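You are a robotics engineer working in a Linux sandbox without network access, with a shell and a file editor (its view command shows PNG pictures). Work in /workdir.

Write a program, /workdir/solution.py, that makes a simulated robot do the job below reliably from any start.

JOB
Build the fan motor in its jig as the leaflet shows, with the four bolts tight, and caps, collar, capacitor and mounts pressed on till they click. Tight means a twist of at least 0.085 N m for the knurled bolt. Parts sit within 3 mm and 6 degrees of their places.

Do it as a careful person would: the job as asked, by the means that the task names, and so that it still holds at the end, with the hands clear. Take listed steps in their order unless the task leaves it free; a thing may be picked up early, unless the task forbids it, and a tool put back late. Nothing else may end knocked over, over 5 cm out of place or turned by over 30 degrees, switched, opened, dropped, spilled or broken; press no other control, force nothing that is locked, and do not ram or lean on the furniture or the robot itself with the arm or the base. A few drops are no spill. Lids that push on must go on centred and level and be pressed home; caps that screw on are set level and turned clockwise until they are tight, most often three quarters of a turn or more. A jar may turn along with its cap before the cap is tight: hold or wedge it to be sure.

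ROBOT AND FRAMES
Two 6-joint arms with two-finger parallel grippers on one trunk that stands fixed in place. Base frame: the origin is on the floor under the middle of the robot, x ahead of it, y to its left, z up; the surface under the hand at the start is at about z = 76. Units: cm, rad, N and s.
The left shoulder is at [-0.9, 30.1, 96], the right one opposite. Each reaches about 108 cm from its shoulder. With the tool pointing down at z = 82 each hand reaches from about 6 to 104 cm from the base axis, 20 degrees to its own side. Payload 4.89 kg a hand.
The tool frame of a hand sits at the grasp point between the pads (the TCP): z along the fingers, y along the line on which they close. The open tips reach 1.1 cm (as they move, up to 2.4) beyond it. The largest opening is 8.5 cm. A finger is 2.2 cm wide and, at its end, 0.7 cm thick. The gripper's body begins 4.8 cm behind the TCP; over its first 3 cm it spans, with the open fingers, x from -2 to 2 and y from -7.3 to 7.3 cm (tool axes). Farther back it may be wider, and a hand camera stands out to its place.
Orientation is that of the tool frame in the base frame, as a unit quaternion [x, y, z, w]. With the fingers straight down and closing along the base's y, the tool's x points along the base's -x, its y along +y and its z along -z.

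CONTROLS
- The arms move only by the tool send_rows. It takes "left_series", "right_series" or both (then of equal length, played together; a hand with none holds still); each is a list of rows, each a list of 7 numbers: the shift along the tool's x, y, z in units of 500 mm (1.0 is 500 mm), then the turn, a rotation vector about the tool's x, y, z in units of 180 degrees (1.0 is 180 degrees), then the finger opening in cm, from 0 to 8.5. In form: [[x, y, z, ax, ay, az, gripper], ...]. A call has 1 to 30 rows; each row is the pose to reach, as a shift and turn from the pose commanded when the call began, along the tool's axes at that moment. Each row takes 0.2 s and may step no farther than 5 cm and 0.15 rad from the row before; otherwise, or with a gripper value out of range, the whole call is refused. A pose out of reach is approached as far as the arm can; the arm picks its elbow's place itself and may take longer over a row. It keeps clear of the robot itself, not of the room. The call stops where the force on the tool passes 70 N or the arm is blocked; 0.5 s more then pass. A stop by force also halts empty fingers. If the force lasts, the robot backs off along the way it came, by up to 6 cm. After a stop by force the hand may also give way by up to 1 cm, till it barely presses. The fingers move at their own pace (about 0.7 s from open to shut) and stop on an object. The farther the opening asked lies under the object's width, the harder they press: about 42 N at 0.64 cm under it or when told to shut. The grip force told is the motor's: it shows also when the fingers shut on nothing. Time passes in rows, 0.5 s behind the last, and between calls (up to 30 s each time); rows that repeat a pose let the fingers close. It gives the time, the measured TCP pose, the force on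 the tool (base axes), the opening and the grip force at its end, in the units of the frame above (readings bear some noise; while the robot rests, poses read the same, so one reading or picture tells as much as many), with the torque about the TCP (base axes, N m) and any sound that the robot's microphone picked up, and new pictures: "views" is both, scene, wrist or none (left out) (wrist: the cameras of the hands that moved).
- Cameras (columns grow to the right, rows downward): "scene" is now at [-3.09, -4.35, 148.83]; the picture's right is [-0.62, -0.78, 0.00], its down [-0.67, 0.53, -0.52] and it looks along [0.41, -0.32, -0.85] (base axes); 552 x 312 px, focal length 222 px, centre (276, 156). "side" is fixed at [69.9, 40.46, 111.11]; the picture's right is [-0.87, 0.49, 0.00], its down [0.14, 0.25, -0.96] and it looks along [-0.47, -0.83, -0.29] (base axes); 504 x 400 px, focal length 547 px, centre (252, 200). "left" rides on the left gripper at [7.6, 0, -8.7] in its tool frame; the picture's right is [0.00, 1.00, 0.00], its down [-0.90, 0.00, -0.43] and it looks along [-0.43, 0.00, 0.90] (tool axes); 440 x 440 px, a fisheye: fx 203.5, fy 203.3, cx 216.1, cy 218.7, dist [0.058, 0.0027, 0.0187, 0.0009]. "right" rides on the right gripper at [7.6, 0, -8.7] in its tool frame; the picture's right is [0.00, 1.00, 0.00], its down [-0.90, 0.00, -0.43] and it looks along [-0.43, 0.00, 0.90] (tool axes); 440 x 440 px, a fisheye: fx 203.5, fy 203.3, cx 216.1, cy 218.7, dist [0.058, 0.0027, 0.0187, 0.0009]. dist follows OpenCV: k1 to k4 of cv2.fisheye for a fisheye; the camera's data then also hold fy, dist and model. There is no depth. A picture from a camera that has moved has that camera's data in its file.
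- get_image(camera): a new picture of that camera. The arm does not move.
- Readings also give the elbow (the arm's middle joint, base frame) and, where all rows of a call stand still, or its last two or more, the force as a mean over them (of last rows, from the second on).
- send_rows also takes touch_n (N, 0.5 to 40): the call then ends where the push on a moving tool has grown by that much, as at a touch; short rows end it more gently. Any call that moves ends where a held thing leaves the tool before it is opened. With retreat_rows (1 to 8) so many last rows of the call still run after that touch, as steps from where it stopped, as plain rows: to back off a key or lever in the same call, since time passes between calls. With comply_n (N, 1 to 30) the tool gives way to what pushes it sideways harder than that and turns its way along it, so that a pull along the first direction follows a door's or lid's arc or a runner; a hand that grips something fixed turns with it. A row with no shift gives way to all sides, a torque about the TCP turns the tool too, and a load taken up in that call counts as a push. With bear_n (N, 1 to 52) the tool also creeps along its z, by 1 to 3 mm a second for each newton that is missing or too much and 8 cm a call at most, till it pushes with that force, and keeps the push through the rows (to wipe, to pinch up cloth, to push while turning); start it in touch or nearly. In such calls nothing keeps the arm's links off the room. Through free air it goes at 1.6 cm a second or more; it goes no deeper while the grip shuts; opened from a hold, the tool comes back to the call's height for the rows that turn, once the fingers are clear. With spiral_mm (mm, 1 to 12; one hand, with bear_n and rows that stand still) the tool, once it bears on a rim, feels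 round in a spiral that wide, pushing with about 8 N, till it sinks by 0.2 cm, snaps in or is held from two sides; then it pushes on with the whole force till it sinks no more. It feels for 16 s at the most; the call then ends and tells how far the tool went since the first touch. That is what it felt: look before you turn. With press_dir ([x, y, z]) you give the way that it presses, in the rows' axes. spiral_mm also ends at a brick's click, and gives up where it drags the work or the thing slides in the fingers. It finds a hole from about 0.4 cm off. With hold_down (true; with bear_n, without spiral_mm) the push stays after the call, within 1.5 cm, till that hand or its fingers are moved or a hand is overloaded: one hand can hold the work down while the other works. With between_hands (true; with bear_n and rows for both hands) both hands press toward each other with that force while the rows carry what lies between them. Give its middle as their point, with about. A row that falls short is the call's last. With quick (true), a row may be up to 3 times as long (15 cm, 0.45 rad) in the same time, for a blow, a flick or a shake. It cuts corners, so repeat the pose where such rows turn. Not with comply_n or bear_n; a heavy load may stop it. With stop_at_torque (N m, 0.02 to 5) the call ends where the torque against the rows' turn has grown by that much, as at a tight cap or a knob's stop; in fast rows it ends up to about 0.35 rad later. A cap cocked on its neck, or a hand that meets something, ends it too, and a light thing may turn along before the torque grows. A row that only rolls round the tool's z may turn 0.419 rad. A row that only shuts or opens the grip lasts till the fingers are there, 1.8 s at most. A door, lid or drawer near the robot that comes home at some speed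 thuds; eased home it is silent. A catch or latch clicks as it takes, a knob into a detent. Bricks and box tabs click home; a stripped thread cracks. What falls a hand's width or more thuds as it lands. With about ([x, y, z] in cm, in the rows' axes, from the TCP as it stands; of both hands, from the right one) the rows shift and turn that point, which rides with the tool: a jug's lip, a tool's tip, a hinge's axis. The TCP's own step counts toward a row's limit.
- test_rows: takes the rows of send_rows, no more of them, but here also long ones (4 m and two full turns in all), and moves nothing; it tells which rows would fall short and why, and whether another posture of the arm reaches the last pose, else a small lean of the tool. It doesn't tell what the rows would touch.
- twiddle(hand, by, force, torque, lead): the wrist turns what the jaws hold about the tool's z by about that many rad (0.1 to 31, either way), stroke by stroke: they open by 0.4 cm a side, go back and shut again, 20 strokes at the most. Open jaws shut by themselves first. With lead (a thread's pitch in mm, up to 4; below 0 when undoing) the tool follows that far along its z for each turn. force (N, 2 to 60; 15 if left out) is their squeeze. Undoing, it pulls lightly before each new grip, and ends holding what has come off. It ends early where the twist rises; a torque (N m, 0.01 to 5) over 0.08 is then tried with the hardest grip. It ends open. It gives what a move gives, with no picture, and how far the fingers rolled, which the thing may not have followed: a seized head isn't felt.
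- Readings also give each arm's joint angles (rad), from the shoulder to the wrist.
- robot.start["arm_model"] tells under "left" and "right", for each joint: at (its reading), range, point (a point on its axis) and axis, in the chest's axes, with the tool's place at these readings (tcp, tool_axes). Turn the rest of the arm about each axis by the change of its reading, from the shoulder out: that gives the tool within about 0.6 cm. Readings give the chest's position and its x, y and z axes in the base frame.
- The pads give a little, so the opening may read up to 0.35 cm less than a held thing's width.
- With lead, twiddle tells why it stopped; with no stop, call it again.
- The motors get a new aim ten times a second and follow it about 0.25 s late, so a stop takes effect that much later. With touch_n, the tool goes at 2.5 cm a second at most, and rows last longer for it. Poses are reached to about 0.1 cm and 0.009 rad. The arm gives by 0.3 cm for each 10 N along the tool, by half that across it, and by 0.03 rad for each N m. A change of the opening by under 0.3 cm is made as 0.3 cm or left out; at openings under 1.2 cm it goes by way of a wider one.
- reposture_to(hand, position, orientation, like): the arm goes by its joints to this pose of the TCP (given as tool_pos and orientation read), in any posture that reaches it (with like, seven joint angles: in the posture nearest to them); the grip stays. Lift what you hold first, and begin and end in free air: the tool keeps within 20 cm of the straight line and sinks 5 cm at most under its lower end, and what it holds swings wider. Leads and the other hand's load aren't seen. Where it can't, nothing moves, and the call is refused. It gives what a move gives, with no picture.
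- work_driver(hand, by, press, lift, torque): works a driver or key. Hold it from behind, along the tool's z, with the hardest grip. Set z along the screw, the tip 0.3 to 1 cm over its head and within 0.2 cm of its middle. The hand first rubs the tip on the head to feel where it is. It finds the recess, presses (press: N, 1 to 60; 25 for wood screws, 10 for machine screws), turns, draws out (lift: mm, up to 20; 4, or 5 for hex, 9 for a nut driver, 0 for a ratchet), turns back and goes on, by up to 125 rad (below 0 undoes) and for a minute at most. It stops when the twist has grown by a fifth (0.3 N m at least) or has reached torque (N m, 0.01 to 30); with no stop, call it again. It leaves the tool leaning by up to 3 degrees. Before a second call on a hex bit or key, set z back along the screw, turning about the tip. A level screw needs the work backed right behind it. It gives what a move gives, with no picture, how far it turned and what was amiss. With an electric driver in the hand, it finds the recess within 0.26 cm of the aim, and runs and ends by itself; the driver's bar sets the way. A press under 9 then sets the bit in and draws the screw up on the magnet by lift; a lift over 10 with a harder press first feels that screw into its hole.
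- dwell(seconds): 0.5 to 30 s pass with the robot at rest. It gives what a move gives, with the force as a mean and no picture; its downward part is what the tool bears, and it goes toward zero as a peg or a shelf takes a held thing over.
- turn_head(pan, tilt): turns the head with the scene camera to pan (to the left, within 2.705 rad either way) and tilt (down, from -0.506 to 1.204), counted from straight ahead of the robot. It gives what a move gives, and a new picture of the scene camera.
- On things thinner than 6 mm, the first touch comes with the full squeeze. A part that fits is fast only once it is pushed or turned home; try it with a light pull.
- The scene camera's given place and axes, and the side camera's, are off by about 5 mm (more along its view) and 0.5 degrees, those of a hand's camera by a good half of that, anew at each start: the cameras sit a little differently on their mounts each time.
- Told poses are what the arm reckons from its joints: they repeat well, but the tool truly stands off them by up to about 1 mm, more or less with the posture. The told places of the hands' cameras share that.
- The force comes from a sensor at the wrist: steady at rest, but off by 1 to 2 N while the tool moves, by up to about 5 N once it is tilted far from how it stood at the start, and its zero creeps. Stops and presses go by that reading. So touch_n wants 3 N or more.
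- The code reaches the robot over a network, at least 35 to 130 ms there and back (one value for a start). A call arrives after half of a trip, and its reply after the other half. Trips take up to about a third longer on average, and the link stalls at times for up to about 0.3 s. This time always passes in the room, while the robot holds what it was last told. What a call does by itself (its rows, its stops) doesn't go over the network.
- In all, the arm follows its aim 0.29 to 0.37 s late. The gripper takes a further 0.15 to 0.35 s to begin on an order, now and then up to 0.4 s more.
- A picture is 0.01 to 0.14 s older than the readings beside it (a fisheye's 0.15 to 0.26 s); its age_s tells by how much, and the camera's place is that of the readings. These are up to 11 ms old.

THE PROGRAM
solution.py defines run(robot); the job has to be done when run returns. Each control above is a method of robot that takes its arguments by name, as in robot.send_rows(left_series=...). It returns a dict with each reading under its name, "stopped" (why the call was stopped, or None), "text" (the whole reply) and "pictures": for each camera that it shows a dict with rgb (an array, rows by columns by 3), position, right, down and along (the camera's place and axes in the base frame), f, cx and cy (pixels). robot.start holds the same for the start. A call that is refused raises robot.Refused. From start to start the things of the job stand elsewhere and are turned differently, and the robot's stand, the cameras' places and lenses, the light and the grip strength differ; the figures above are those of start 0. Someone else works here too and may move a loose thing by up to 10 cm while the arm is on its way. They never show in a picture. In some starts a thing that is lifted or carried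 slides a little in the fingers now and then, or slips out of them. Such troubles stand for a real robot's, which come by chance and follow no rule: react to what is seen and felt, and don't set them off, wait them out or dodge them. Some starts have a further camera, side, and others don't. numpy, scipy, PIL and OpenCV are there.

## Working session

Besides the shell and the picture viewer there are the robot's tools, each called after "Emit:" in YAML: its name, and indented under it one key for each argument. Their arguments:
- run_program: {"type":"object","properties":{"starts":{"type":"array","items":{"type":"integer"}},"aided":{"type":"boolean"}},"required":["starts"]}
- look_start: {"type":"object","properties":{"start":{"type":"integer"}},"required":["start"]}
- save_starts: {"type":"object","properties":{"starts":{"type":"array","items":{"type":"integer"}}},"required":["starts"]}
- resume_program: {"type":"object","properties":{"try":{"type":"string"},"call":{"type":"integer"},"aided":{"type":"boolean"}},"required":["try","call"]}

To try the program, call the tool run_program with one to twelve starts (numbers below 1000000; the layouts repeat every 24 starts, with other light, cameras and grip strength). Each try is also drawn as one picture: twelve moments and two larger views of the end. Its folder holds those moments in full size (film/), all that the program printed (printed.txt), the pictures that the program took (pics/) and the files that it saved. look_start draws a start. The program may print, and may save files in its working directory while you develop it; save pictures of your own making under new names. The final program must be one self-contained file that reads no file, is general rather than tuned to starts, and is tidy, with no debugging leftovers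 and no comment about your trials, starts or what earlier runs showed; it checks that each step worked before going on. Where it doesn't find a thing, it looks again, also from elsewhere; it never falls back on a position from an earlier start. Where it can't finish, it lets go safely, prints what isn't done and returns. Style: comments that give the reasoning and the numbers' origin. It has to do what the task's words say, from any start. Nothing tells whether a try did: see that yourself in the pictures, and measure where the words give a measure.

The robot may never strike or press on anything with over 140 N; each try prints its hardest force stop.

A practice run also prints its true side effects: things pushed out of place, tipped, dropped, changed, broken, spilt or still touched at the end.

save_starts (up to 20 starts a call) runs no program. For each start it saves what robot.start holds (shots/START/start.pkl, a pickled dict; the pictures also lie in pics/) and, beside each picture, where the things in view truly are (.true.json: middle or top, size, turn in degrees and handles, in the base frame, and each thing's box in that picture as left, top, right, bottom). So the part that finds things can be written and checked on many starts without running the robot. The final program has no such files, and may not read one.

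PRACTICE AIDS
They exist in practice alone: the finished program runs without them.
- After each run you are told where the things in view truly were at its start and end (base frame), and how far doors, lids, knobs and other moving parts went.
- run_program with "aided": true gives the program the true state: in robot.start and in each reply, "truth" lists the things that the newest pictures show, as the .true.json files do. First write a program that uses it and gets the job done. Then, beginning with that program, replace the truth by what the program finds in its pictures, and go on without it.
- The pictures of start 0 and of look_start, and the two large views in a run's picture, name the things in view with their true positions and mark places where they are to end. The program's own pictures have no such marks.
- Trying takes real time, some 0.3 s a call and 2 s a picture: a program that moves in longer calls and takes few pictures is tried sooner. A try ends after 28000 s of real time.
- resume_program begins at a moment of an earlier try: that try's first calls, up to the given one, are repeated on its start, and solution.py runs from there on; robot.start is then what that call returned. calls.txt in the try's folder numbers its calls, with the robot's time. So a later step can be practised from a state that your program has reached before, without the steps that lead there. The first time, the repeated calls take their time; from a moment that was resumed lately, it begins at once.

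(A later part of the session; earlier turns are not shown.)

```bash
cd /workdir && cat src/10_base.py src/80_job.py
```

```text
"""Builds the fan motor in its jig, in the order of the leaflet.

Lengths are in cm, angles in rad, forces in N. Unless said otherwise, places are in the bench
frame: the origin is on the board's top under the motor's axis, x points to the back of the bench
(towards the capacitor's cup), y to the left along the board, z up. The sizes of the parts and of
the bench's fixtures were measured in hand-camera pictures and by touch. Where the bench stands and
where the parts lie is found anew in the pictures of each run.
"""
import copy
import functools
from dataclasses import dataclass, replace

import cv2
import numpy as np
from scipy.optimize import least_squares
from scipy.spatial.transform import Rotation

X, Y, UP = np.eye(3)
DOWNWARD = np.diag([-1.0, 1.0, -1.0])  # tool axes with the fingers straight down


class Trouble(Exception):
    """A step did not go as planned; looking again and repeating it may help."""


# --------------------------------------------------------------------------------------------------
# Geometry
# --------------------------------------------------------------------------------------------------

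def length(v):
    return np.sqrt(np.sum(np.square(v), axis=-1))


def unit(v):
    return v / (length(v)[..., None] + 1e-12)


def turn(axis, angle=1.0):
    """Rotation matrices about the axes by the angles (both may be arrays)."""
    vector = np.asarray(axis, float) * np.asarray(angle, float)[..., None]
    return Rotation.from_rotvec(vector.reshape(-1, 3)).as_matrix().reshape(vector.shape + (3,))


def rotation_vector(matrix):
    return Rotation.from_matrix(matrix).as_rotvec()


def tilt_to(axis):
    """The shortest rotations that bring UP onto the unit axes."""
    hinge = unit(np.cross(UP, axis) + 1e-7 * X)
    return turn(hinge, np.arccos(np.clip(axis[..., 2], -1, 1)))


def heading(angle):
    angle = np.asarray(angle, float)
    return np.stack([np.cos(angle), np.sin(angle), 0 * angle], -1)


def grid(*values):
    """All combinations of the values, one in each row."""
    return np.stack(np.meshgrid(*values, indexing='ij'), -1).reshape(-1, len(values)).astype(float)


class Solid:
    """A box, or a cylinder along its own z, that the hands keep clear of."""

    def __init__(self, centre, half, axes=np.eye(3), is_round=False):
        self.centre, self.half = np.array(centre, float), np.array(half, float)
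        self.axes, self.is_round = axes, is_round
        self.top = self.centre[2] + self.half[2]   # of an upright one

    def placed(self, centre, axes):
        return Solid(centre + axes @ self.centre, self.half, axes @ self.axes, self.is_round)

    def distance(self, points):
        """Signed distance from the surface, below zero inside."""
        local = np.abs((points - self.centre) @ self.axes)
        if self.is_round:
            over = [np.hypot(local[..., 0], local[..., 1]) - self.half[0],
                    local[..., 2] - self.half[2]]
        else:
            over = [local[..., i] - self.half[i] for i in range(3)]
        outside = np.sqrt(sum(np.maximum(o, 0) ** 2 for o in over))
        return outside + np.minimum(np.maximum.reduce(over), 0)

    def corners(self):
        if self.is_round:
            rim = heading(np.arange(0, 12, 1 if self.half[0] > 0.5 else 3) * np.pi / 6)
            local = np.vstack([rim + z * UP for z in np.linspace(-1, 1, 2 + int(self.half[2]))])
        else:
            local = grid((-1, 0, 1), (-1, 0, 1), (-1, 1))
        return self.centre + (local * self.half) @ self.axes.T


def box(xs, ys, zs):
    limits = np.array([xs, ys, zs], float)
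    return Solid(limits.mean(1), np.ptp(limits, axis=1) / 2)


def post(x, y, radius, z0, z1):
    return Solid((x, y, (z0 + z1) / 2), (radius, radius, (z1 - z0) / 2), is_round=True)


def gaps(points, radii, solids, enough=3.0):
    """For each row of balls, the least gap to any of the solids, capped at enough."""
    least = np.full(len(points), float(enough))
    middle = points.mean(1)
    spread = (length(points - middle[:, None]) + radii).max(1)
    # Bounding spheres rule most of the solids out at once.
    apart = (length(middle[:, None] - [solid.centre for solid in solids]) - spread[:, None]
             - length([solid.half for solid in solids]))
    for index in np.flatnonzero((apart < enough).any(0)):
        near = solids[index].distance(middle) - spread < least
        if near.any():
            gap = solids[index].distance(points[near]) - radii
            least[near] = np.minimum(least[near], gap.min(1))
    return least


# --------------------------------------------------------------------------------------------------
# The bench
# --------------------------------------------------------------------------------------------------

TABLE_Z = -1.2                 # the board is 1.2 thick
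ROUGH_BOARD_Z = 76 - TABLE_Z   # base frame, from the stated height of the bench; then felt
BOARD = box((-18.5, 9.5), (-29, 29), (-9, 0))
TABLE = box((-20.5, 65), (-75, 48), (-30, TABLE_Z))
WALL = box((-150, 65), (-100, -75), (-77, 150))
RACK = box((-9.7, 6.7), (-26.5, -24.5), (-1, 4.7))
STAND = box((0.1, 3.1), (23.5, 26.5), (-1, 3.2))   # the block with a hole for the rotor
SOCKET = box((10.8, 19.2), (32.7, 46.2), (-2, 2.1))
SWITCH = box((12.3, 17.7), (33.2, 37.2), (-2, 4.2))  # with a margin: it must not be pressed
JIG = ([box((-4.4, 4.4), (-4.4, 4.4), (-1, 2.0)), box((-1.2, 1.2), (-6.6, 6.6), (-1, 2.0)),
        box((4, 7.4), (-1.3, 1.3), (-1, 2.0))]   # with the rear bracket's plate, ears and arm
       + [box((3.4, 4.4), (side * 1.2, side * 4.4), (-1, 2.5)).placed(0, turn(UP, angle))
          for side in (-1, 1) for angle in np.arange(4) * np.pi / 2])

BOLT_HOLES = grid((-2.45, 2.45), (-2.45, 2.45))
STUDS = grid((0,), (-5.35, 5.35))
CUP = (5.8, 0)
BOSS_TOP, POST_TOP, CUP_TOP, EAR_TOP, STUD_TOP = 2.6, 4.2, 3.2, 2.0, 2.9
REAR_BRACKET = ([post(0, 0, 1.65, 1, BOSS_TOP), post(*CUP, 1.55, 1, CUP_TOP)]
                + [post(x, y, 0.3, 1, STUD_TOP) for x, y in STUDS]
                + [post(x, y, 0.6, 1, POST_TOP) for x, y in BOLT_HOLES]
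                # Two guide tabs at each corner centre the stator.
                + [box((3.15, 3.45), (side * 1.9, side * 3.0), (1, 4.8)).placed(0, turn(UP, angle))
                   for side in (-1, 1) for angle in np.arange(4) * np.pi / 2])

RACK_HOLES = grid((-8.25, -3.75, 0.75, 5.25), (-25.5,))
FELT_PEGS = grid((-8.5,), (12.5, 18.5))
WASHER_PEGS = grid((-12,), (5.5,))
PEG_SHOULDER = 0.8
PEGS = ([post(x, y, 0.95, -1, 1.3) for x, y in FELT_PEGS]
        + [post(x, y, 0.7, -1, 1.2) for x, y in WASHER_PEGS])

# The leaflet leans back by 30 degrees; its easel fills the space behind it.
LEAFLET = Solid((-0.3, -53.5, 10.0), (5.2, 21.8, 16.3), turn(UP, -0.26) @ turn(Y, 0.524))
CLUTTER = [LEAFLET, SOCKET, SWITCH,
           box((22, 42), (1, 20), (-2, 3)),       # tray of knobs
           box((16, 60), (-80, -25), (-2, 10)),   # rag and fan guard
           box((34, 60), (-25, 50), (-2, 19)),    # fan column
           box((16, 60), (50, 75), (-20, 32))]    # fan foot
FIXTURES = [BOARD, TABLE, WALL, RACK, STAND] + JIG + REAR_BRACKET + PEGS + CLUTTER


def ground(points, solids):
    """Height of the highest of the upright solids at each point's x and y."""
    heights = np.full(points.shape[:-1], TABLE_Z)
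    for solid in solids:
        inside = solid.distance(points * [1, 1, 0] + solid.centre * UP) < 0
        heights[inside] = np.maximum(heights[inside], solid.top)
    return heights
# --------------------------------------------------------------------------------------------------
# The job
# --------------------------------------------------------------------------------------------------

HEIGHT_PLAY = 0.15   # half of what the job allows; fingertips tell heights to about 0.05
BOLT_TORQUE = 0.085  # N m
TORQUE_NOISE = 0.012


class Job(Bench):
    """Handles the parts."""

    def stance(self, hand, point, opening, slides=(0,)):
        """The freest upright pose with the fingertips at the point, or slid along their edges."""
        lean, spin, slide = grid(np.r_[0:0.3:0.02], np.arange(24) * np.pi / 12, slides).T
        axes = turn(np.cross(hand.outward(point), UP), lean) @ turn(UP, spin) @ DOWNWARD
        positions = point + slide[:, None] * axes[..., 0] - tip_depth(opening) * axes[..., 2]
        # The tool yields outward under a load, so it had better stand inward of the point.
        cost = (10 * lean + 5 * np.abs(axes[:, 2, 0]) + np.abs(slide)
                + 0.3 * slide * (axes[..., 0] @ hand.outward(point)))
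        cost[~hand.reaches(positions, axes) | ~hand.reaches(positions + 5 * UP, axes)] = np.inf
        if np.isinf(cost.min()):
            raise Trouble('the jig is out of reach')
        positions, axes, cost = (a[cost < cost.min() + 1] for a in (positions, axes, cost))
        room = hand.clearance(positions + UP, axes, opening, self.solids(), enough=0.8)
        roll = hand.posture(positions, axes)[:, 5]
        best = np.argmin(cost + 3 * (0.8 - room) ** 2 + 0.02 * effort(hand, positions, axes)
                         + 0.3 * np.maximum(np.abs(roll) - 1.5, 0))
        return positions[best], axes[best]

    def feel(self, point, opening, rise, slides=(0,)):
        """Comes down on the point from so far above it. Returns how much higher the tips touch."""
        hand = self.hands[0]
        position, axes = self.stance(hand, point, opening, slides)
        self.go(hand, position + rise * UP, axes, opening)
        hand.line(position - 0.6 * UP, step=0.3, touch=TOUCH)
        return hand.tips()[2] - point[2]

    def settle_in(self):
        """Finds the bench and the parts, and calibrates the hands at the jig."""
        views = [self.find_frame()]
        main, helper = self.hands
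        self.hands = [main]
        views += self.overviews(STATIONS)
        self.calibrate(main, views)
        self.take_stock(views)
        views = self.views_of_jig(main)
        self.calibrate(main, views)
        excess = self.feel(BOSS_TOP * UP, 1.8, 1.5)
        main.shift(3 * UP)
        if abs(excess) > 0.3:
            raise Trouble('the rear bracket is not felt where it is seen')
        main.origin = main.origin + excess * UP
        adjust(main, views, np.zeros((len(views), 4)), fixed=[8])
        helper.origin, helper.axes = main.origin, main.axes
        # Close to one shoulder, all is within that arm's reach and the other would meet it.
        if main.jig_distance() > 60:
            try:
                self.calibrate(helper, self.views_of_jig(helper))
                self.hands.append(helper)
            except Trouble as trouble:
                print(f'Going on without the {helper.name} hand: {trouble}.')

    # Picking and placing

    def ways_to_rest(self, kind, solids):
        """The goals at which a part can wait to be taken anew, the handiest first."""
        spots = free_spots(self.hands[0], kind, solids)
        taken = [holder_of(part) for part in self.loose]
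        goals = [seated(seat) for seat in HOLDERS if seat.kind is kind and seat not in taken]
        if kind not in (ROTOR, BOLT):
            goals.append(standing(kind, spots))
        return goals + [lying(self.hands[0], kind, spots)] * kind.is_round

    def best_move(self, part, first_goal=None):
        """A move to the first goal, or else to a place where the part is easier to take."""
        solids = self.solids(but=part)
        goals = self.ways_to_rest(part.kind, solids)
        for goal in [first_goal] * bool(first_goal) + goals:
            best = None
            for hand in self.hands:   # the helper is only called if it does clearly better
                bound = best.cost - 0.6 if best else COST_MAX
                if bound > 0:
                    best = plan(hand, part, goal, solids, goal is goals[-1], bound,
                                0.4 * self.failures) or best
            if best:
                return best
        return None

    def pick(self, move, part, views):
        """Takes the part, after a last look from just above it."""
        hand, kind = move.hand, part.kind
        position, axes = tool_pose(move.held, move.start)
        way = unit(UP - axes[2, 1] * axes[:, 1])   # upward, along the pads
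        rise = rise_over(part, position, axes, move.width)
        self.go(hand, position + rise * way, axes, move.opening)
        view = hand.picture()
        seen = refine(part, [view], 0.6, count=150)
        if refine(part, [view], 0.1, count=40).score < max(least_score(part), seen.score - 0.15):
            raise Trouble(f'the {kind.name} has moved')
        correction = refine(part, views + [view, view], 0.1, count=40).centre - part.centre
        hand.line(position + correction + (rise - 1.0) * way)
        flat = kind.height < 0.3 and not holder_of(part)   # the tips then have to touch the bench
        hand.line(position + correction - 0.3 * flat * UP, step=0.4, rest=2, touch=TOUCH)
        miss = (hand.pose()[0] - position - correction) @ axes
        if length(miss) > 0.3:
            hand.shift(rise * way)
            raise Trouble(f'the fingers met something on their way to the {kind.name}')
        width = hand.grip(move.width - kind.squeeze)
        if not hand.grips(move.width):
            hand.grip(move.opening)
            hand.shift(rise * way)
            raise Trouble(f'the fingers shut to {width:.2f} cm on the {kind.name}')
        # The pads centre the part between them; along them it stays where it was.
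        hand.held = Part(kind, move.held.foot - miss * [1, 0, 1], move.held.axes)
        self.loose.remove(part)
        hand.shift(lift_of(holder_of(part)) * UP, step=1.0)

    def lower(self, hand, position, seat):
        """Lowers the held part until it bears, and feels for the hole if that is on a rim.

        Returns how far the tool has stayed over the position."""
        kind, axes, lift = hand.held.kind, hand.aimed_pose()[1], lift_of(seat)
        step = 0.12 if kind is WASHER else 0.25
        aim = position - (0.2 if seat else 0.05) * UP
        for attempt in range(5):
            hand.line(aim, step=step, touch=TOUCH)
            off = hand.pose()[0] - position
            short, astray = off[2], length(off[:2]) > 0.6
            # If a spiral has not brought it quite down, it has rather slid down in the fingers.
            allowed = max(seat.caught - seat.home if seat else 0.9, 0.7 * (attempt > 1))
            if short < allowed and not astray:
                return short
            if not seat or astray or short > lift - 0.4 or attempt == 4:
                break
            if kind is WASHER:
                # It tilts in the fingers under a steady load, so it is only dabbed on: first
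                # along the pads, the way that it may have slid, then across them.
                aim = position - 0.2 * UP + 0.2 * axes @ (X, -X, Y, -Y)[attempt]
                hand.line(aim + (short + 0.6) * UP, step=0.3)
            else:
                # A square part that is just between its guides drags the board round the spiral.
                self.jolted |= attempt > 0
                hand.bear(10, spiral_mm=(0, 3 if kind.is_round else 2, 4, 4)[attempt])
                hand.relax()
                aim[:2] = hand.pose()[0][:2]
        hand.line(hand.pose()[0] + max(lift - short, 1) * UP, step=1.0)
        raise Trouble(f'the {kind.name} does not go down to its place')

    def place(self, move):
        """Carries the held part to its goal and lets it go. Returns how much too high that was."""
        hand, seat, kind = move.hand, move.seat, move.end.kind
        position, axes = tool_pose(hand.held, move.end)
        self.go(hand, position + lift_of(seat) * UP, axes)
        if not hand.grips(move.width):
            raise Trouble(f'the {kind.name} has slipped')
        short = self.lower(hand, position, seat)
        if seat and seat.fit == 'tight' and short > 1:   # onto the shaft, as far as the grip holds
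            hand.push(position + (short - 0.6) * UP, 12)
            hand.relax()
        hand.held = None
        hand.grip(move.opening)
        top = max(move.end.foot[2] + short + kind.height, seat.mouth if seat else kind.width)
        hand.shift((top + 1.5 - hand.tips()[2]) * UP, step=1.5)
        return short

    def set_aside(self, move):
        self.place(move)
        end = move.end
        if end.axes[2, 2] > 0.3 and not move.seat:   # it has righted itself
            end = resting(end.kind, end.centre * [1, 1, 0], tilt_to(end.axes[:, 2]).T @ end.axes)
        self.loose.append(end)

    def put_down(self, move):
        """Sets the part aside that a hand still holds after a move went wrong."""
        hand, held, solids = move.hand, move.hand.held, self.solids()
        grasp = -held.foot[None] @ held.axes, held.axes.T[None]
        for goal in self.ways_to_rest(held.kind, solids):
            hand.grip(hand.asked_opening)
            if not hand.grips(hand.opening()):
                hand.held, self.unsure = None, True   # it has dropped, and may lie anywhere
                return
            options = Options(hand, *grasp, move.width, goal)
            [column], [cost] = options.cheapest(np.r_[0], np.r_[COST_MAX], move.opening, solids)
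            if np.isfinite(cost):
                move.end, move.seat = options.parts[column], goal.seat
                try:
                    return self.set_aside(move)
                except Trouble as trouble:
                    print(f'Not set aside there: {trouble}.')
                    if not hand.held:
                        self.unsure = True
                        return
        # Failing all that, it is lowered onto a free spot as it hangs.
        axes = hand.aimed_pose()[1]
        spot = free_spots(hand, held.kind, solids)[0] - axes @ held.centre
        self.go(hand, spot + (held.kind.height / 2 + 3) * UP, axes)
        self.unsure = True
        hand.let_go()

    def drag_out(self, part):
        """Draws a part out of a corner, with the shut fingertips pressed lightly on its top."""
        hand, ways = self.hands[0], heading(np.arange(16) * np.pi / 8)
        solids = [solid for solid in self.solids(but=part) if solid not in (BOARD, TABLE)]
        way = ways[np.argmax(sum(gaps(part.body + reach * ways[:, None], 0.0, solids)
                                 for reach in (0.5, 1.5, 3)))]
        top = np.append(part.body[:2], part.solids()[0].corners()[:, 2].max())
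        if abs(self.feel(top + 0.3 * way, 0, 3)) < 0.4:
            hand.shift(-0.15 * UP)
            hand.shift(3 * way, step=0.3, touch=15)
        self.withdraw(top[2] + 3)
        self.unsure = self.jolted = True

    # Pressing and screwing

    def withdraw(self, height):
        """Takes the fingertips off what they press, up to the height."""
        hand = self.hands[0]
        pressed = hand.force()[2] > TOUCH
        if pressed:
            hand.relax()
        # Pressing curls parted fingertips in, against the shaft, and may wedge shut ones apart.
        # They stay so until they are moved, and would take along what is between them.
        if (pressed and hand.asked_opening) or hand.opening() > hand.asked_opening + 0.15:
            hand.grip(max(hand.opening(), hand.asked_opening) + 0.6)
        hand.shift((height - hand.tips()[2]) * UP, step=1.5)

    def drive_down(self, seat, short):
        """Pushes a sleeve down that drags on the shaft, which takes about 25 N.

        It jams unless it is pushed evenly from both sides, on a ledge that is only 0.35 wide."""
        hand, top, clear = self.hands[0], seat.top(), SHAFT_TOP + 1.5
        # Parted fingertips would curl in and catch on the shaft's end, so shut ones go first.
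        if top[2] + short > SHAFT_TOP:
            excess = self.feel(SHAFT_TOP * UP, 0, SLEEVE.height + 0.5)
            hand.push(hand.pose()[0] - (excess + 0.1) * UP, 45)
            self.withdraw(clear)
            short = SHAFT_TOP - top[2]
        # The shaft's end has about as much play as a look at it is off by, so the first try
        # splits the difference and later ones go by the one or the other.
        seen = refine(Part(SLEEVE, (seat.home + short) * UP, np.eye(3)), [hand.picture()], 0.2)
        trust = (0.5, 1, 0)[self.failures % 3]
        self.feel(top + trust * seen.foot * [1, 1, 0], seat.tips, SHAFT_TOP + 0.6 - top[2])
        hand.push(hand.pose()[0] + top - hand.tips(), 45)
        self.withdraw(clear)

    def press_home(self, seat, short):
        """Pushes the part home with the fingertips. Returns how far its top is felt too high."""
        hand, top = self.hands[0], seat.top()
        on_shaft = seat.fit == 'tight' and seat.mouth > top[2]
        if on_shaft and short > 1:
            self.drive_down(seat, short)
        rise = max(short, seat.mouth - top[2]) + 0.8
        slides = (-0.6, -0.3, 0, 0.3, 0.6) if seat.kind is MOUNT else (0,)
        excess = self.feel(top, seat.tips, rise, slides)
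        forces = {'loose': [10, 20], 'thread': []}.get(seat.fit, [20, 30, 40, 50, 52])
        fast = seat.fit != 'click' and seat is not STEPS[0]
        while forces and -2 * HEIGHT_PLAY < excess < (1 if on_shaft else np.inf):
            clicked = any(other.heard_click for other in self.hands)
            # The rear sleeve may stick askew, and the rotor with it; 40 N set it square.
            fast |= forces[0] > 40 if seat.fit == 'tight' else clicked
            if fast and excess < 0.6 * HEIGHT_PLAY:
                break
            hand.bear(forces[0])
            before, excess = excess, hand.tips()[2] - top[2]
            if before - excess < 0.15:
                forces.pop(0)
        self.withdraw(top[2] + rise + 0.5)
        return excess

    def screw_in(self, hand, position, opening):
        """Turns the head between the fingers, stroke by stroke. Returns the twist that it takes."""
        twist = 0.0
        for _ in range(12):   # the thread takes about six turns
            # A light grip runs the bolt down; the hand sinks with it, 0.7 mm a turn.
            hand.roll_back(position, 2 * ROLL_MAX - hand.roll_left(), opening, BOLT.width - 0.6)
            if not hand.roll(2 * ROLL_MAX, sink=0.04, stop_at_torque=0.055):
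                continue
            # The hardest grip tightens it in short steps. The pads slip on the knurl before the
            # thread comes to harm, so the twist that counts is that of the highest readings.
            hand.roll_back(position, max(3 - hand.roll_left(), 0), opening, 0.0)
            readings = [0.0]
            while len(readings) < 18 and twist < BOLT_TORQUE + 3 * TORQUE_NOISE:
                hand.roll(0.15)
                readings.append(hand.reading('ft_torque')[2])
                twist = np.mean(sorted(readings)[-2:])
                if len(readings) > 3 and twist < 0.04:
                    break
            if twist > BOLT_TORQUE + TORQUE_NOISE:
                break
        return twist

    def tighten(self, seat):
        """Screws a bolt in by its knurled head. Returns the twist that it has taken."""
        hand, opening = self.hands[0], BOLT.width + 0.8
        # The pads take the head's upper part, so that the fingers' links pass over the shaft.
        position, axes = self.stance(hand, np.array([*seat.at, 9.2]), opening)
        self.go(hand, position + 2 * UP, axes, opening)
        try:
            blocked = hand.line(position, step=0.4, rest=2, touch=TOUCH)
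            return 0.0 if blocked else self.screw_in(hand, position, opening)
        finally:   # by a bolt that is still held, the hand would lift the motor out of the jig
            hand.grip(opening)
            hand.shift(2.5 * UP)

    # The steps

    def confirm(self, part):
        found, views = self.examine(part)
        if not found:
            self.unsure = True
            raise Trouble(f'the {part.kind.name} is no longer where it was seen')
        if not self.failures:
            self.check_stock(views)
        return found, views

    def bring(self, seat, patience):
        """Moves a part for the seat: onto it if it can, else to where it is easier to take.

        Returns how far over its home it was let go, or None if it is not there yet."""
        if self.unsure or not any(part.kind is seat.kind for part in self.loose):
            self.take_stock()
        parts = [part for part in self.loose if part.kind is seat.kind]
        if not parts:
            self.failures += 2
            self.refuted.clear()
            raise Trouble(f'the {seat.kind.name} is not to be seen')
        # Of two alike, the one nearer the jig goes first: the growing motor will hem it in.
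        part, views = self.confirm(min(parts, key=lambda part: length(part.centre)))
        lean_max = LEAN_MAX if seat.kind is BOLT or not patience else 0.3
        move = self.best_move(part, None if part.leaning else seated(seat, lean_max))
        wanted = part
        near = {other: other.distance(part.centre) - other.kind.height for other in self.loose
                if other is not part}
        for neighbour in sorted(near, key=near.get):
            if not move and near[neighbour] < 5:   # it may be what hems the part in
                part, views = self.confirm(neighbour)
                move = self.best_move(part)
        if not move:
            self.drag_out(wanted)
            raise Trouble(f'the fingers cannot get at the {seat.kind.name}')
        try:
            self.pick(move, part, views)
            for hand in self.hands:
                hand.heard_click = False
            return self.place(move) if move.seat is seat else self.set_aside(move)
        except Trouble:
            if move.hand.held:
                self.put_down(move)
            else:
                self.unsure |= part not in self.loose
            raise

    def do_step(self, seat):
        """Brings a part to the seat and makes it fast, trying again where that fails."""
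        name, short, self.failures = seat.kind.name, None, 0
        for hand in self.hands:
            hand.barred.clear()
        for attempt in range(32):
            try:
                if self.jolted:
                    self.follow_board()
                if short is None:
                    short = self.bring(seat, patience=attempt < 4)
                    continue
                tight = seat.fit != 'thread' or self.tighten(seat) > BOLT_TORQUE + TORQUE_NOISE
                short = self.press_home(seat, short)
                play = min(HEIGHT_PLAY, seat.kind.height / 2)
                if short < -play or (short > play and seat.fit == 'loose' and self.failures):
                    short, self.unsure = None, True
                    raise Trouble(f'the {name} is not felt in its place')
                if not tight or short > play:
                    raise Trouble(f'the {name} is loose or too high ({short:.2f} cm)')
                return
            except Trouble as trouble:
                self.failures += 1
                if self.failures > 14 or any(hand.held for hand in self.hands):
                    raise
                if self.failures % 3 == 0:   # time to doubt what was taken for known
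                    self.jolted, self.unsure = True, self.unsure or short is None
                print(f'Trying again: {trouble}.')
        raise Trouble(f'the {name} could not be brought to its place')

    def build(self):
        self.settle_in()
        while self.steps:
            self.do_step(self.steps[0])
            self.fitted.append(self.steps.pop(0).part())

    def leave(self):
        """Takes the hands clear, and empty."""
        for hand in self.unparked:
            if hand.held:
                hand.let_go()
            hand.shift(2 * UP)
            hand.park(self.solids())


def run(robot):
    job = Job(robot)
    for stage in (job.build, job.leave):
        try:
            stage()
        except Exception as trouble:   # whatever it was, the hands still have to let go and leave
            print(f'Stopped: {trouble}.')
    undone = ', '.join(seat.kind.name for seat in job.steps)
    print(f'Not fitted: {undone}.' if undone else 'The fan motor is built.')
```

```bash
cd /workdir && cat src/70_bench.py src/50_look.py
```

```text
# --------------------------------------------------------------------------------------------------
# Knowing the bench
# --------------------------------------------------------------------------------------------------

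UNSEEN = box((-22, 30), (-40, 48), (-60, 13))   # any part, even the standing rotor, is under this
MOTOR = np.array([0.0, 0.0, 3.0])
STATIONS = [(1, -17), (-15, -19), (-15, 1), (-15, 22), (4, 30), (5, 12)]
FAR_STATIONS = [(17, -14), (0, -32), (-10, 36), (18, 27), (17, 7)]


class Bench:
    """Both hands, and what they know of the things on the bench."""

    def __init__(self, robot):
        self.robot = robot
        self.hands = [Hand(robot, 'right'), Hand(robot, 'left')]   # the one nearer the jig first
        self.unparked = list(self.hands)
        self.steps = list(STEPS)   # those still to do
        self.fitted = []
        self.loose = []            # as they were last seen
        self.unsure = True         # whether a part may have come to lie elsewhere since then
        self.jolted = False        # whether the board may have shifted since it was measured
        self.refuted = []          # what looked like a part from afar, but not from close by
        self.failures = 0          # in the step at hand

    def structure(self):
        return FIXTURES + [solid for part in self.fitted for solid in part.solids()]

    def solids(self, but=None):
        found = self.structure()
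        if self.unsure:
            return found + [UNSEEN]
        for part in self.loose:
            if part is not but:
                found += part.solids()
                if part.kind is ROTOR and part.upright:   # it topples at the lightest touch
                    found += [post(*part.foot[:2], 2.2, -1, part.foot[2] + 6.5),
                              post(*part.foot[:2], 1.0, -1, part.foot[2] + 13)]
        return found

    def go(self, hand, position, axes, opening=None):
        """Sends the other arm home and this one to the pose. Fingers shut first, but open last."""
        for other in self.unparked:
            if other is not hand:
                other.park(self.solids())
        self.unparked = [hand]
        opening = hand.asked_opening if opening is None else opening
        hand.asked_opening = min(opening, hand.asked_opening)
        hand.travel(position, axes, self.solids())
        if opening > hand.asked_opening:
            hand.grip(opening)

    def look(self, hand, target, distance, earlier=(), size=3.0, **wishes):
        opening = WIDE_OPEN if size > 2.9 else hand.asked_opening
        pose = viewpoint(hand, target, distance, self.solids(), opening, earlier, size, **wishes)
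        self.go(hand, *pose, opening)
        return hand.picture()

    def find_frame(self):
        """Finds the bench roughly, then to a few millimetres. Returns the view that showed it."""
        views = [View(data) for data in self.robot.start['pictures'].values()]
        for pan in (0.0, -0.7, 0.7, 0.0):
            _, yaw, origin = rough_bench(views)
            for hand in self.hands:
                hand.origin, hand.axes = origin, turn(UP, yaw)
            # The right hand is nearer the bolts, so it is preferred while it reaches the jig.
            self.hands.sort(key=lambda hand: (max(hand.jig_distance(), 83), hand.name != 'right'))
            hand = self.hands[0]
            view = self.look(hand, MOTOR, 26)
            offset, score = bench_offset(view, 2.2, 0.05)
            if score > 0.2:   # a true fit scores about 0.35, a false one about 0.1
                hand.origin, hand.axes = hand.to_base(offset[:3], turn(UP, offset[3]))
                return View(view.data, hand, view.opening)
            views.append(View(self.robot.turn_head(pan=pan, tilt=0.85)['pictures']['scene']))
        raise Trouble('the board with the jig is not to be seen')

    def calibrate(self, hand, views):
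        if not adjust(hand, views, [bench_offset(view, 0.9, 0.004)[0] for view in views]):
            raise Trouble('the jig does not look as expected')

    def views_of_jig(self, hand):
        """Close views from all sides, so that the errors of a fit to them cancel."""
        views = []
        for distance, lean in ((24, 0), (17, 0), (17, 0), (18, 0.5), (18, 0.5), (24, 0)):
            views.append(self.look(hand, MOTOR, distance, views[-3:], lean=lean))
        return views

    def follow_board(self):
        """The board lies loose, so a rub or a bump may have shifted it. The frames go with it."""
        main, gauge = self.hands[0], copy.copy(self.hands[0])
        # A part may be on its way into the motor, so the hand keeps over all that there can be.
        unsure, self.unsure, self.jolted = self.unsure, True, False
        views = self.views_of_jig(main)
        self.unsure = unsure
        offset = np.median([bench_offset(view, 1.5, 0.04)[0] for view in views], 0)
        sound = adjust(gauge, views, [offset] * len(views), [*range(6), 8],
                       self.fitted + [seat.part() for seat in HOLDERS + self.steps[:1]])
        shift, spin = gauge.origin - main.origin, gauge.axes @ main.axes.T
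        if sound and length(shift) > 0.08:   # a fit with the jig covered is off by half that
            print(f'The board has shifted by {length(shift):.1f} cm.')
            for hand in self.hands:
                hand.origin, hand.axes = hand.origin + shift, spin @ hand.axes

    def overviews(self, stations):
        """Pictures from high over the stations, a little to the front to see behind the board."""
        self.unsure, views = True, []
        for station in stations + RANDOM.uniform(-1.5, 1.5, (len(stations), 2)):
            side = UP - 0.35 * X if station[0] < -12 else None
            for hand in self.hands:
                try:
                    views.append(self.look(hand, np.append(station, 0), 25, side=side))
                    break
                except Trouble as trouble:
                    print(f'The {hand.name} hand cannot look there: {trouble}')
        return views

    def recall(self, views):
        """The well-known parts that are still where they were, but for the kind that is sought."""
        if self.failures > 5:   # that one may have been taken for one of the others
            return []
        return [part for part in self.loose
                if is_sure(part) and part.kind is not self.steps[0].kind
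                and refine(part, clear_views(views, part.body + UP, self.structure()), 0.2,
                           count=30).score > DOUBTFUL]

    def take_stock(self, views=None):
        """Finds the loose parts. For missing ones it looks farther out, and round the motor."""
        views = views or self.overviews([(-3, -2)] + STATIONS)
        found, shunned = self.recall(views), CLUTTER + JIG + [RACK]
        for search in range(5):
            wanted = [seat.kind for seat in self.steps]
            for part in found:
                wanted.remove(part.kind)
            if not wanted:
                break
            if search == 1:
                views += self.overviews(FAR_STATIONS)
                for side in heading(np.arange(4) * np.pi / 2):
                    views.append(self.look(self.hands[0], MOTOR, 20, side=UP + 0.5 * side))
            if search == 3:   # last, since much in the motor looks like a part
                shunned = CLUTTER
            known = found + self.fitted * (wanted != [ROTOR])   # it can sink into the stator
            self.loose = found + census(wanted, views, self.structure(), shunned, known,
                                        self.refuted)
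            self.unsure = False
            for part in self.loose[len(found):]:
                if not is_sure(part):
                    self.examine(part)
            found = self.loose

    def check_stock(self, views):
        """Someone may have moved a part, perhaps into the hands' way. Its old place tells."""
        for part in self.loose:
            others = [solid for solid in self.solids(but=part) if solid not in (BOARD, TABLE)]
            good = [view for view in views if length(view.position - part.body) < 26
                    and visibility(view, part.body, others, 0.6) > 0.9]
            if good and refine(part, good, 0.4, count=40).score < least_score(part):
                self.unsure = True
                raise Trouble(f'the {part.kind.name} has been moved')

    def examine(self, part):
        """Measures a loose part from close by. Returns its new record, or None, and the views."""
        kind, holder = part.kind, holder_of(part)
        size = kind.width if holder and kind is BOLT else max(kind.width, kind.height)
        hand = min(self.hands, key=lambda hand: max(
            length(hand.posture(part.body + 8 * UP, DOWNWARD)[1:3]), STRETCH_MAX + 3))
        target = part.body if kind is BOLT else part.centre
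        views = []
        for _ in range(1 if holder else 2):
            views.append(self.look(hand, target, 14 + 0.5 * size, views, 0.6 + 0.6 * size))
        if holder:
            found = refine(part, views, 0.25)
        else:
            found = locate(kind, views, part.body, self.structure())
        if not holder and not (found.upright and is_sure(found)) and found.score > DOUBTFUL - 0.15:
            # A look at its end tells which way round it lies.
            side = UP + 0.9 * unit(found.axes[:, 2] * [1, 1, 0] + 0.1 * RANDOM.standard_normal(3))
            views.append(self.look(hand, target, 14 + 0.5 * size, (), 0.6 + 0.6 * size, side=side))
            found = max((locate(kind, views, found.body, self.structure(), reach)
                         for reach in (0.3, 0.8)), key=lambda found: found.score)
        self.loose.remove(part)
        # Where the search has been in vain, a poorer likeness has to do; the fingers will tell.
        if found.score < DOUBTFUL + 0.08 * (not holder and self.failures < 3):
            self.refuted.append(part)
            return None, views
        self.loose.append(found)
        return found, views
# --------------------------------------------------------------------------------------------------
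# Looking
# --------------------------------------------------------------------------------------------------

def attitudes(leans, spins=24):
    """Tool axes for all rolls, with the tool leaning by the angles to all sides."""
    rolled = turn(UP, np.arange(spins) * 2 * np.pi / spins) @ DOWNWARD
    return np.concatenate([turn(heading(side * np.pi / 4), lean) @ rolled
                           for lean in leans for side in range(8 if lean else 1)])


def effort(hand, positions, axes):
    """About how many seconds the hand needs to get to each pose."""
    position, now = hand.aimed_pose()
    swing = np.abs(hand.posture(positions, axes) - hand.posture(position, now))[:, 3:].max(1)
    return 0.2 * np.maximum(length(positions - position) / 4, swing / 0.13)


def viewpoint(hand, target, distance, solids, opening, earlier, size, lean=0.0, side=None):
    """A pose that shows the target unhidden, from the side asked or unlike the earlier views."""
    axes = attitudes((0, 0.25, 0.5, 0.8))
    # The target is to appear a little above the picture's middle, clear of the fingertips.
    sights = axes @ unit(CAMERA_AXES[2] - 0.1 * CAMERA_AXES[1])
    cost = (np.abs(np.arccos(np.clip(-axes[:, 2, 2], -1, 1)) - lean)
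            + 4 * np.maximum(sights[:, 2] + STEEP, 0))
    if side is not None:
        cost += 3 * length(sights + unit(side))
    for view in earlier:
        apart = np.arccos(np.clip(sights @ unit(target - view.position), -1, 1))
        cost += 4 * np.maximum(0.55 - apart, 0)
    rays = target - sights[:, None] * np.arange(size, distance, 0.7)[:, None]
    cost += 1.5 * np.maximum(0.6 * size - gaps(rays, 0.0, solids), 0)
    # A good angle from a little farther off is better than a poor one.
    farther = np.repeat((0, 3, 7, 12), len(axes))
    axes, sights, cost = (np.concatenate([values] * 4) for values in (axes, sights, cost))
    positions = target - (distance + farther)[:, None] * sights - axes @ CAMERA_PLACE
    cost += 0.3 * farther + 0.06 * effort(hand, positions, axes)
    cost[~hand.reaches(positions, axes, spare=1.0)] = np.inf
    for chosen in np.array_split(np.argsort(cost)[:np.isfinite(cost).sum()], 32):
        # The fingers open only once they are there.
        for width in np.unique(np.linspace(min(hand.asked_opening, opening), opening, 3)):
            if len(chosen):
                gap = hand.clearance(positions[chosen], axes[chosen], width, solids)
                chosen = chosen[gap > 1.5]
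        if len(chosen):
            return positions[chosen[0]], axes[chosen[0]]
    raise Trouble('no place to look from')


def rough_bench(views):
    """The bench frame to a centimetre or so, from the colours of board, bench top and floor."""
    steps = np.arange(-130, 131.0)
    # Green less blue, in logarithms: grey room, yellow bench top, wooden board.
    tones = np.array([0.05, 0.63, 0.31], np.float32)
    xs, ys = np.arange(-32, 23.0), np.arange(-31, 58.0)
    plan = grid(xs, ys, (TABLE_Z - 1,)).reshape(len(xs), len(ys), 3)
    region = (TABLE.distance(plan) < 0) * 1 + (BOARD.distance(plan) < 0)
    # The board counts most: the rest is partly covered.
    pattern = np.diag(np.float32([0.5, 1, 2]))[region]
    plane = grid(steps + 60, steps, (ROUGH_BOARD_Z - 0.5,)).reshape(len(steps), len(steps), 3)
    votes = 0
    for view in views:
        pixels = view.project(plane)
        colour = sample(np.log(view.rgb), pixels)
        likeness = np.exp(-(((colour[..., 1] - colour[..., 2])[..., None] - tones) / 0.13) ** 2)
        votes += likeness * sample(view.free(), pixels)[..., None]
    votes -= votes.mean(-1, keepdims=True)
    found = []
    for yaw in np.radians(np.arange(-180, 180, 1.5)):
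        cells = grid(steps, steps) @ turn(UP, yaw)[:2, :2].T + 130
        turned = sample(votes, cells[:, ::-1].reshape(len(steps), len(steps), 2))
        _, best, _, (column, row) = cv2.minMaxLoc(cv2.matchTemplate(turned, pattern, cv2.TM_CCORR))
        offset = np.array([steps[row] - xs[0], steps[column] - ys[0], 0])
        found.append((best / pattern.sum(), yaw, (60, 0, ROUGH_BOARD_Z) + turn(UP, yaw) @ offset))
    return max(found, key=lambda entry: entry[0])
```

```bash
cd /workdir && sed -n '370,440p' runs/045_start307/calls.txt | cut -c1-150
```

```text
370 894.2 s send_rows
371 898.0 s send_rows
372 904.2 s send_rows
373 907.9 s send_rows
374 913.1 s send_rows
375 917.2 s send_rows
376 923.3 s send_rows
377 927.4 s send_rows
378 932.8 s send_rows
379 935.0 s send_rows
380 937.1 s send_rows
381 938.0 s send_rows
382 939.0 s send_rows
383 940.5 s send_rows
384 941.4 s send_rows
385 942.8 s send_rows
386 944.7 s send_rows
387 945.8 s send_rows
388 947.5 s send_rows
389 949.6 s send_rows
390 949.7 s get_image
391 951.9 s send_rows
392 952.0 s get_image
393 957.5 s send_rows
394 957.6 s get_image
395 964.2 s send_rows
396 964.3 s get_image
397 966.7 s send_rows
398 966.7 s get_image
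399 969.1 s send_rows
400 969.2 s get_image
401 971.9 s send_rows
402 971.9 s get_image
403 979.4 s send_rows
404 979.5 s get_image
405 983.7 s send_rows
406 983.8 s get_image
407 990.7 s send_rows
408 990.7 s get_image
409 995.1 s send_rows
410 995.2 s get_image
411 1002.0 s send_rows
412 1008.4 s send_rows
413 1008.5 s get_image
414 1014.3 s send_rows
415 1014.4 s get_image
416 1017.0 s send_rows
417 1017.0 s get_image
418 1019.4 s send_rows
419 1019.4 s get_image
420 1022.0 s send_rows
421 1022.1 s get_image
422 1025.9 s send_rows
423 1026.0 s get_image
424 1029.8 s send_rows
425 1029.8 s get_image
426 1033.7 s send_rows
427 1033.7 s get_image
428 1040.5 s send_rows
429 1040.6 s get_image
430 1044.8 s send_rows
431 1044.9 s get_image
432 1047.8 s send_rows
433 1047.8 s get_image
434 1065.6 s send_rows
435 1065.6 s get_image
436 1070.0 s send_rows
437 1070.1 s get_image
438 1077.0 s send_rows
439 1078.0 s send_rows
440 1078.0 s get_image
```

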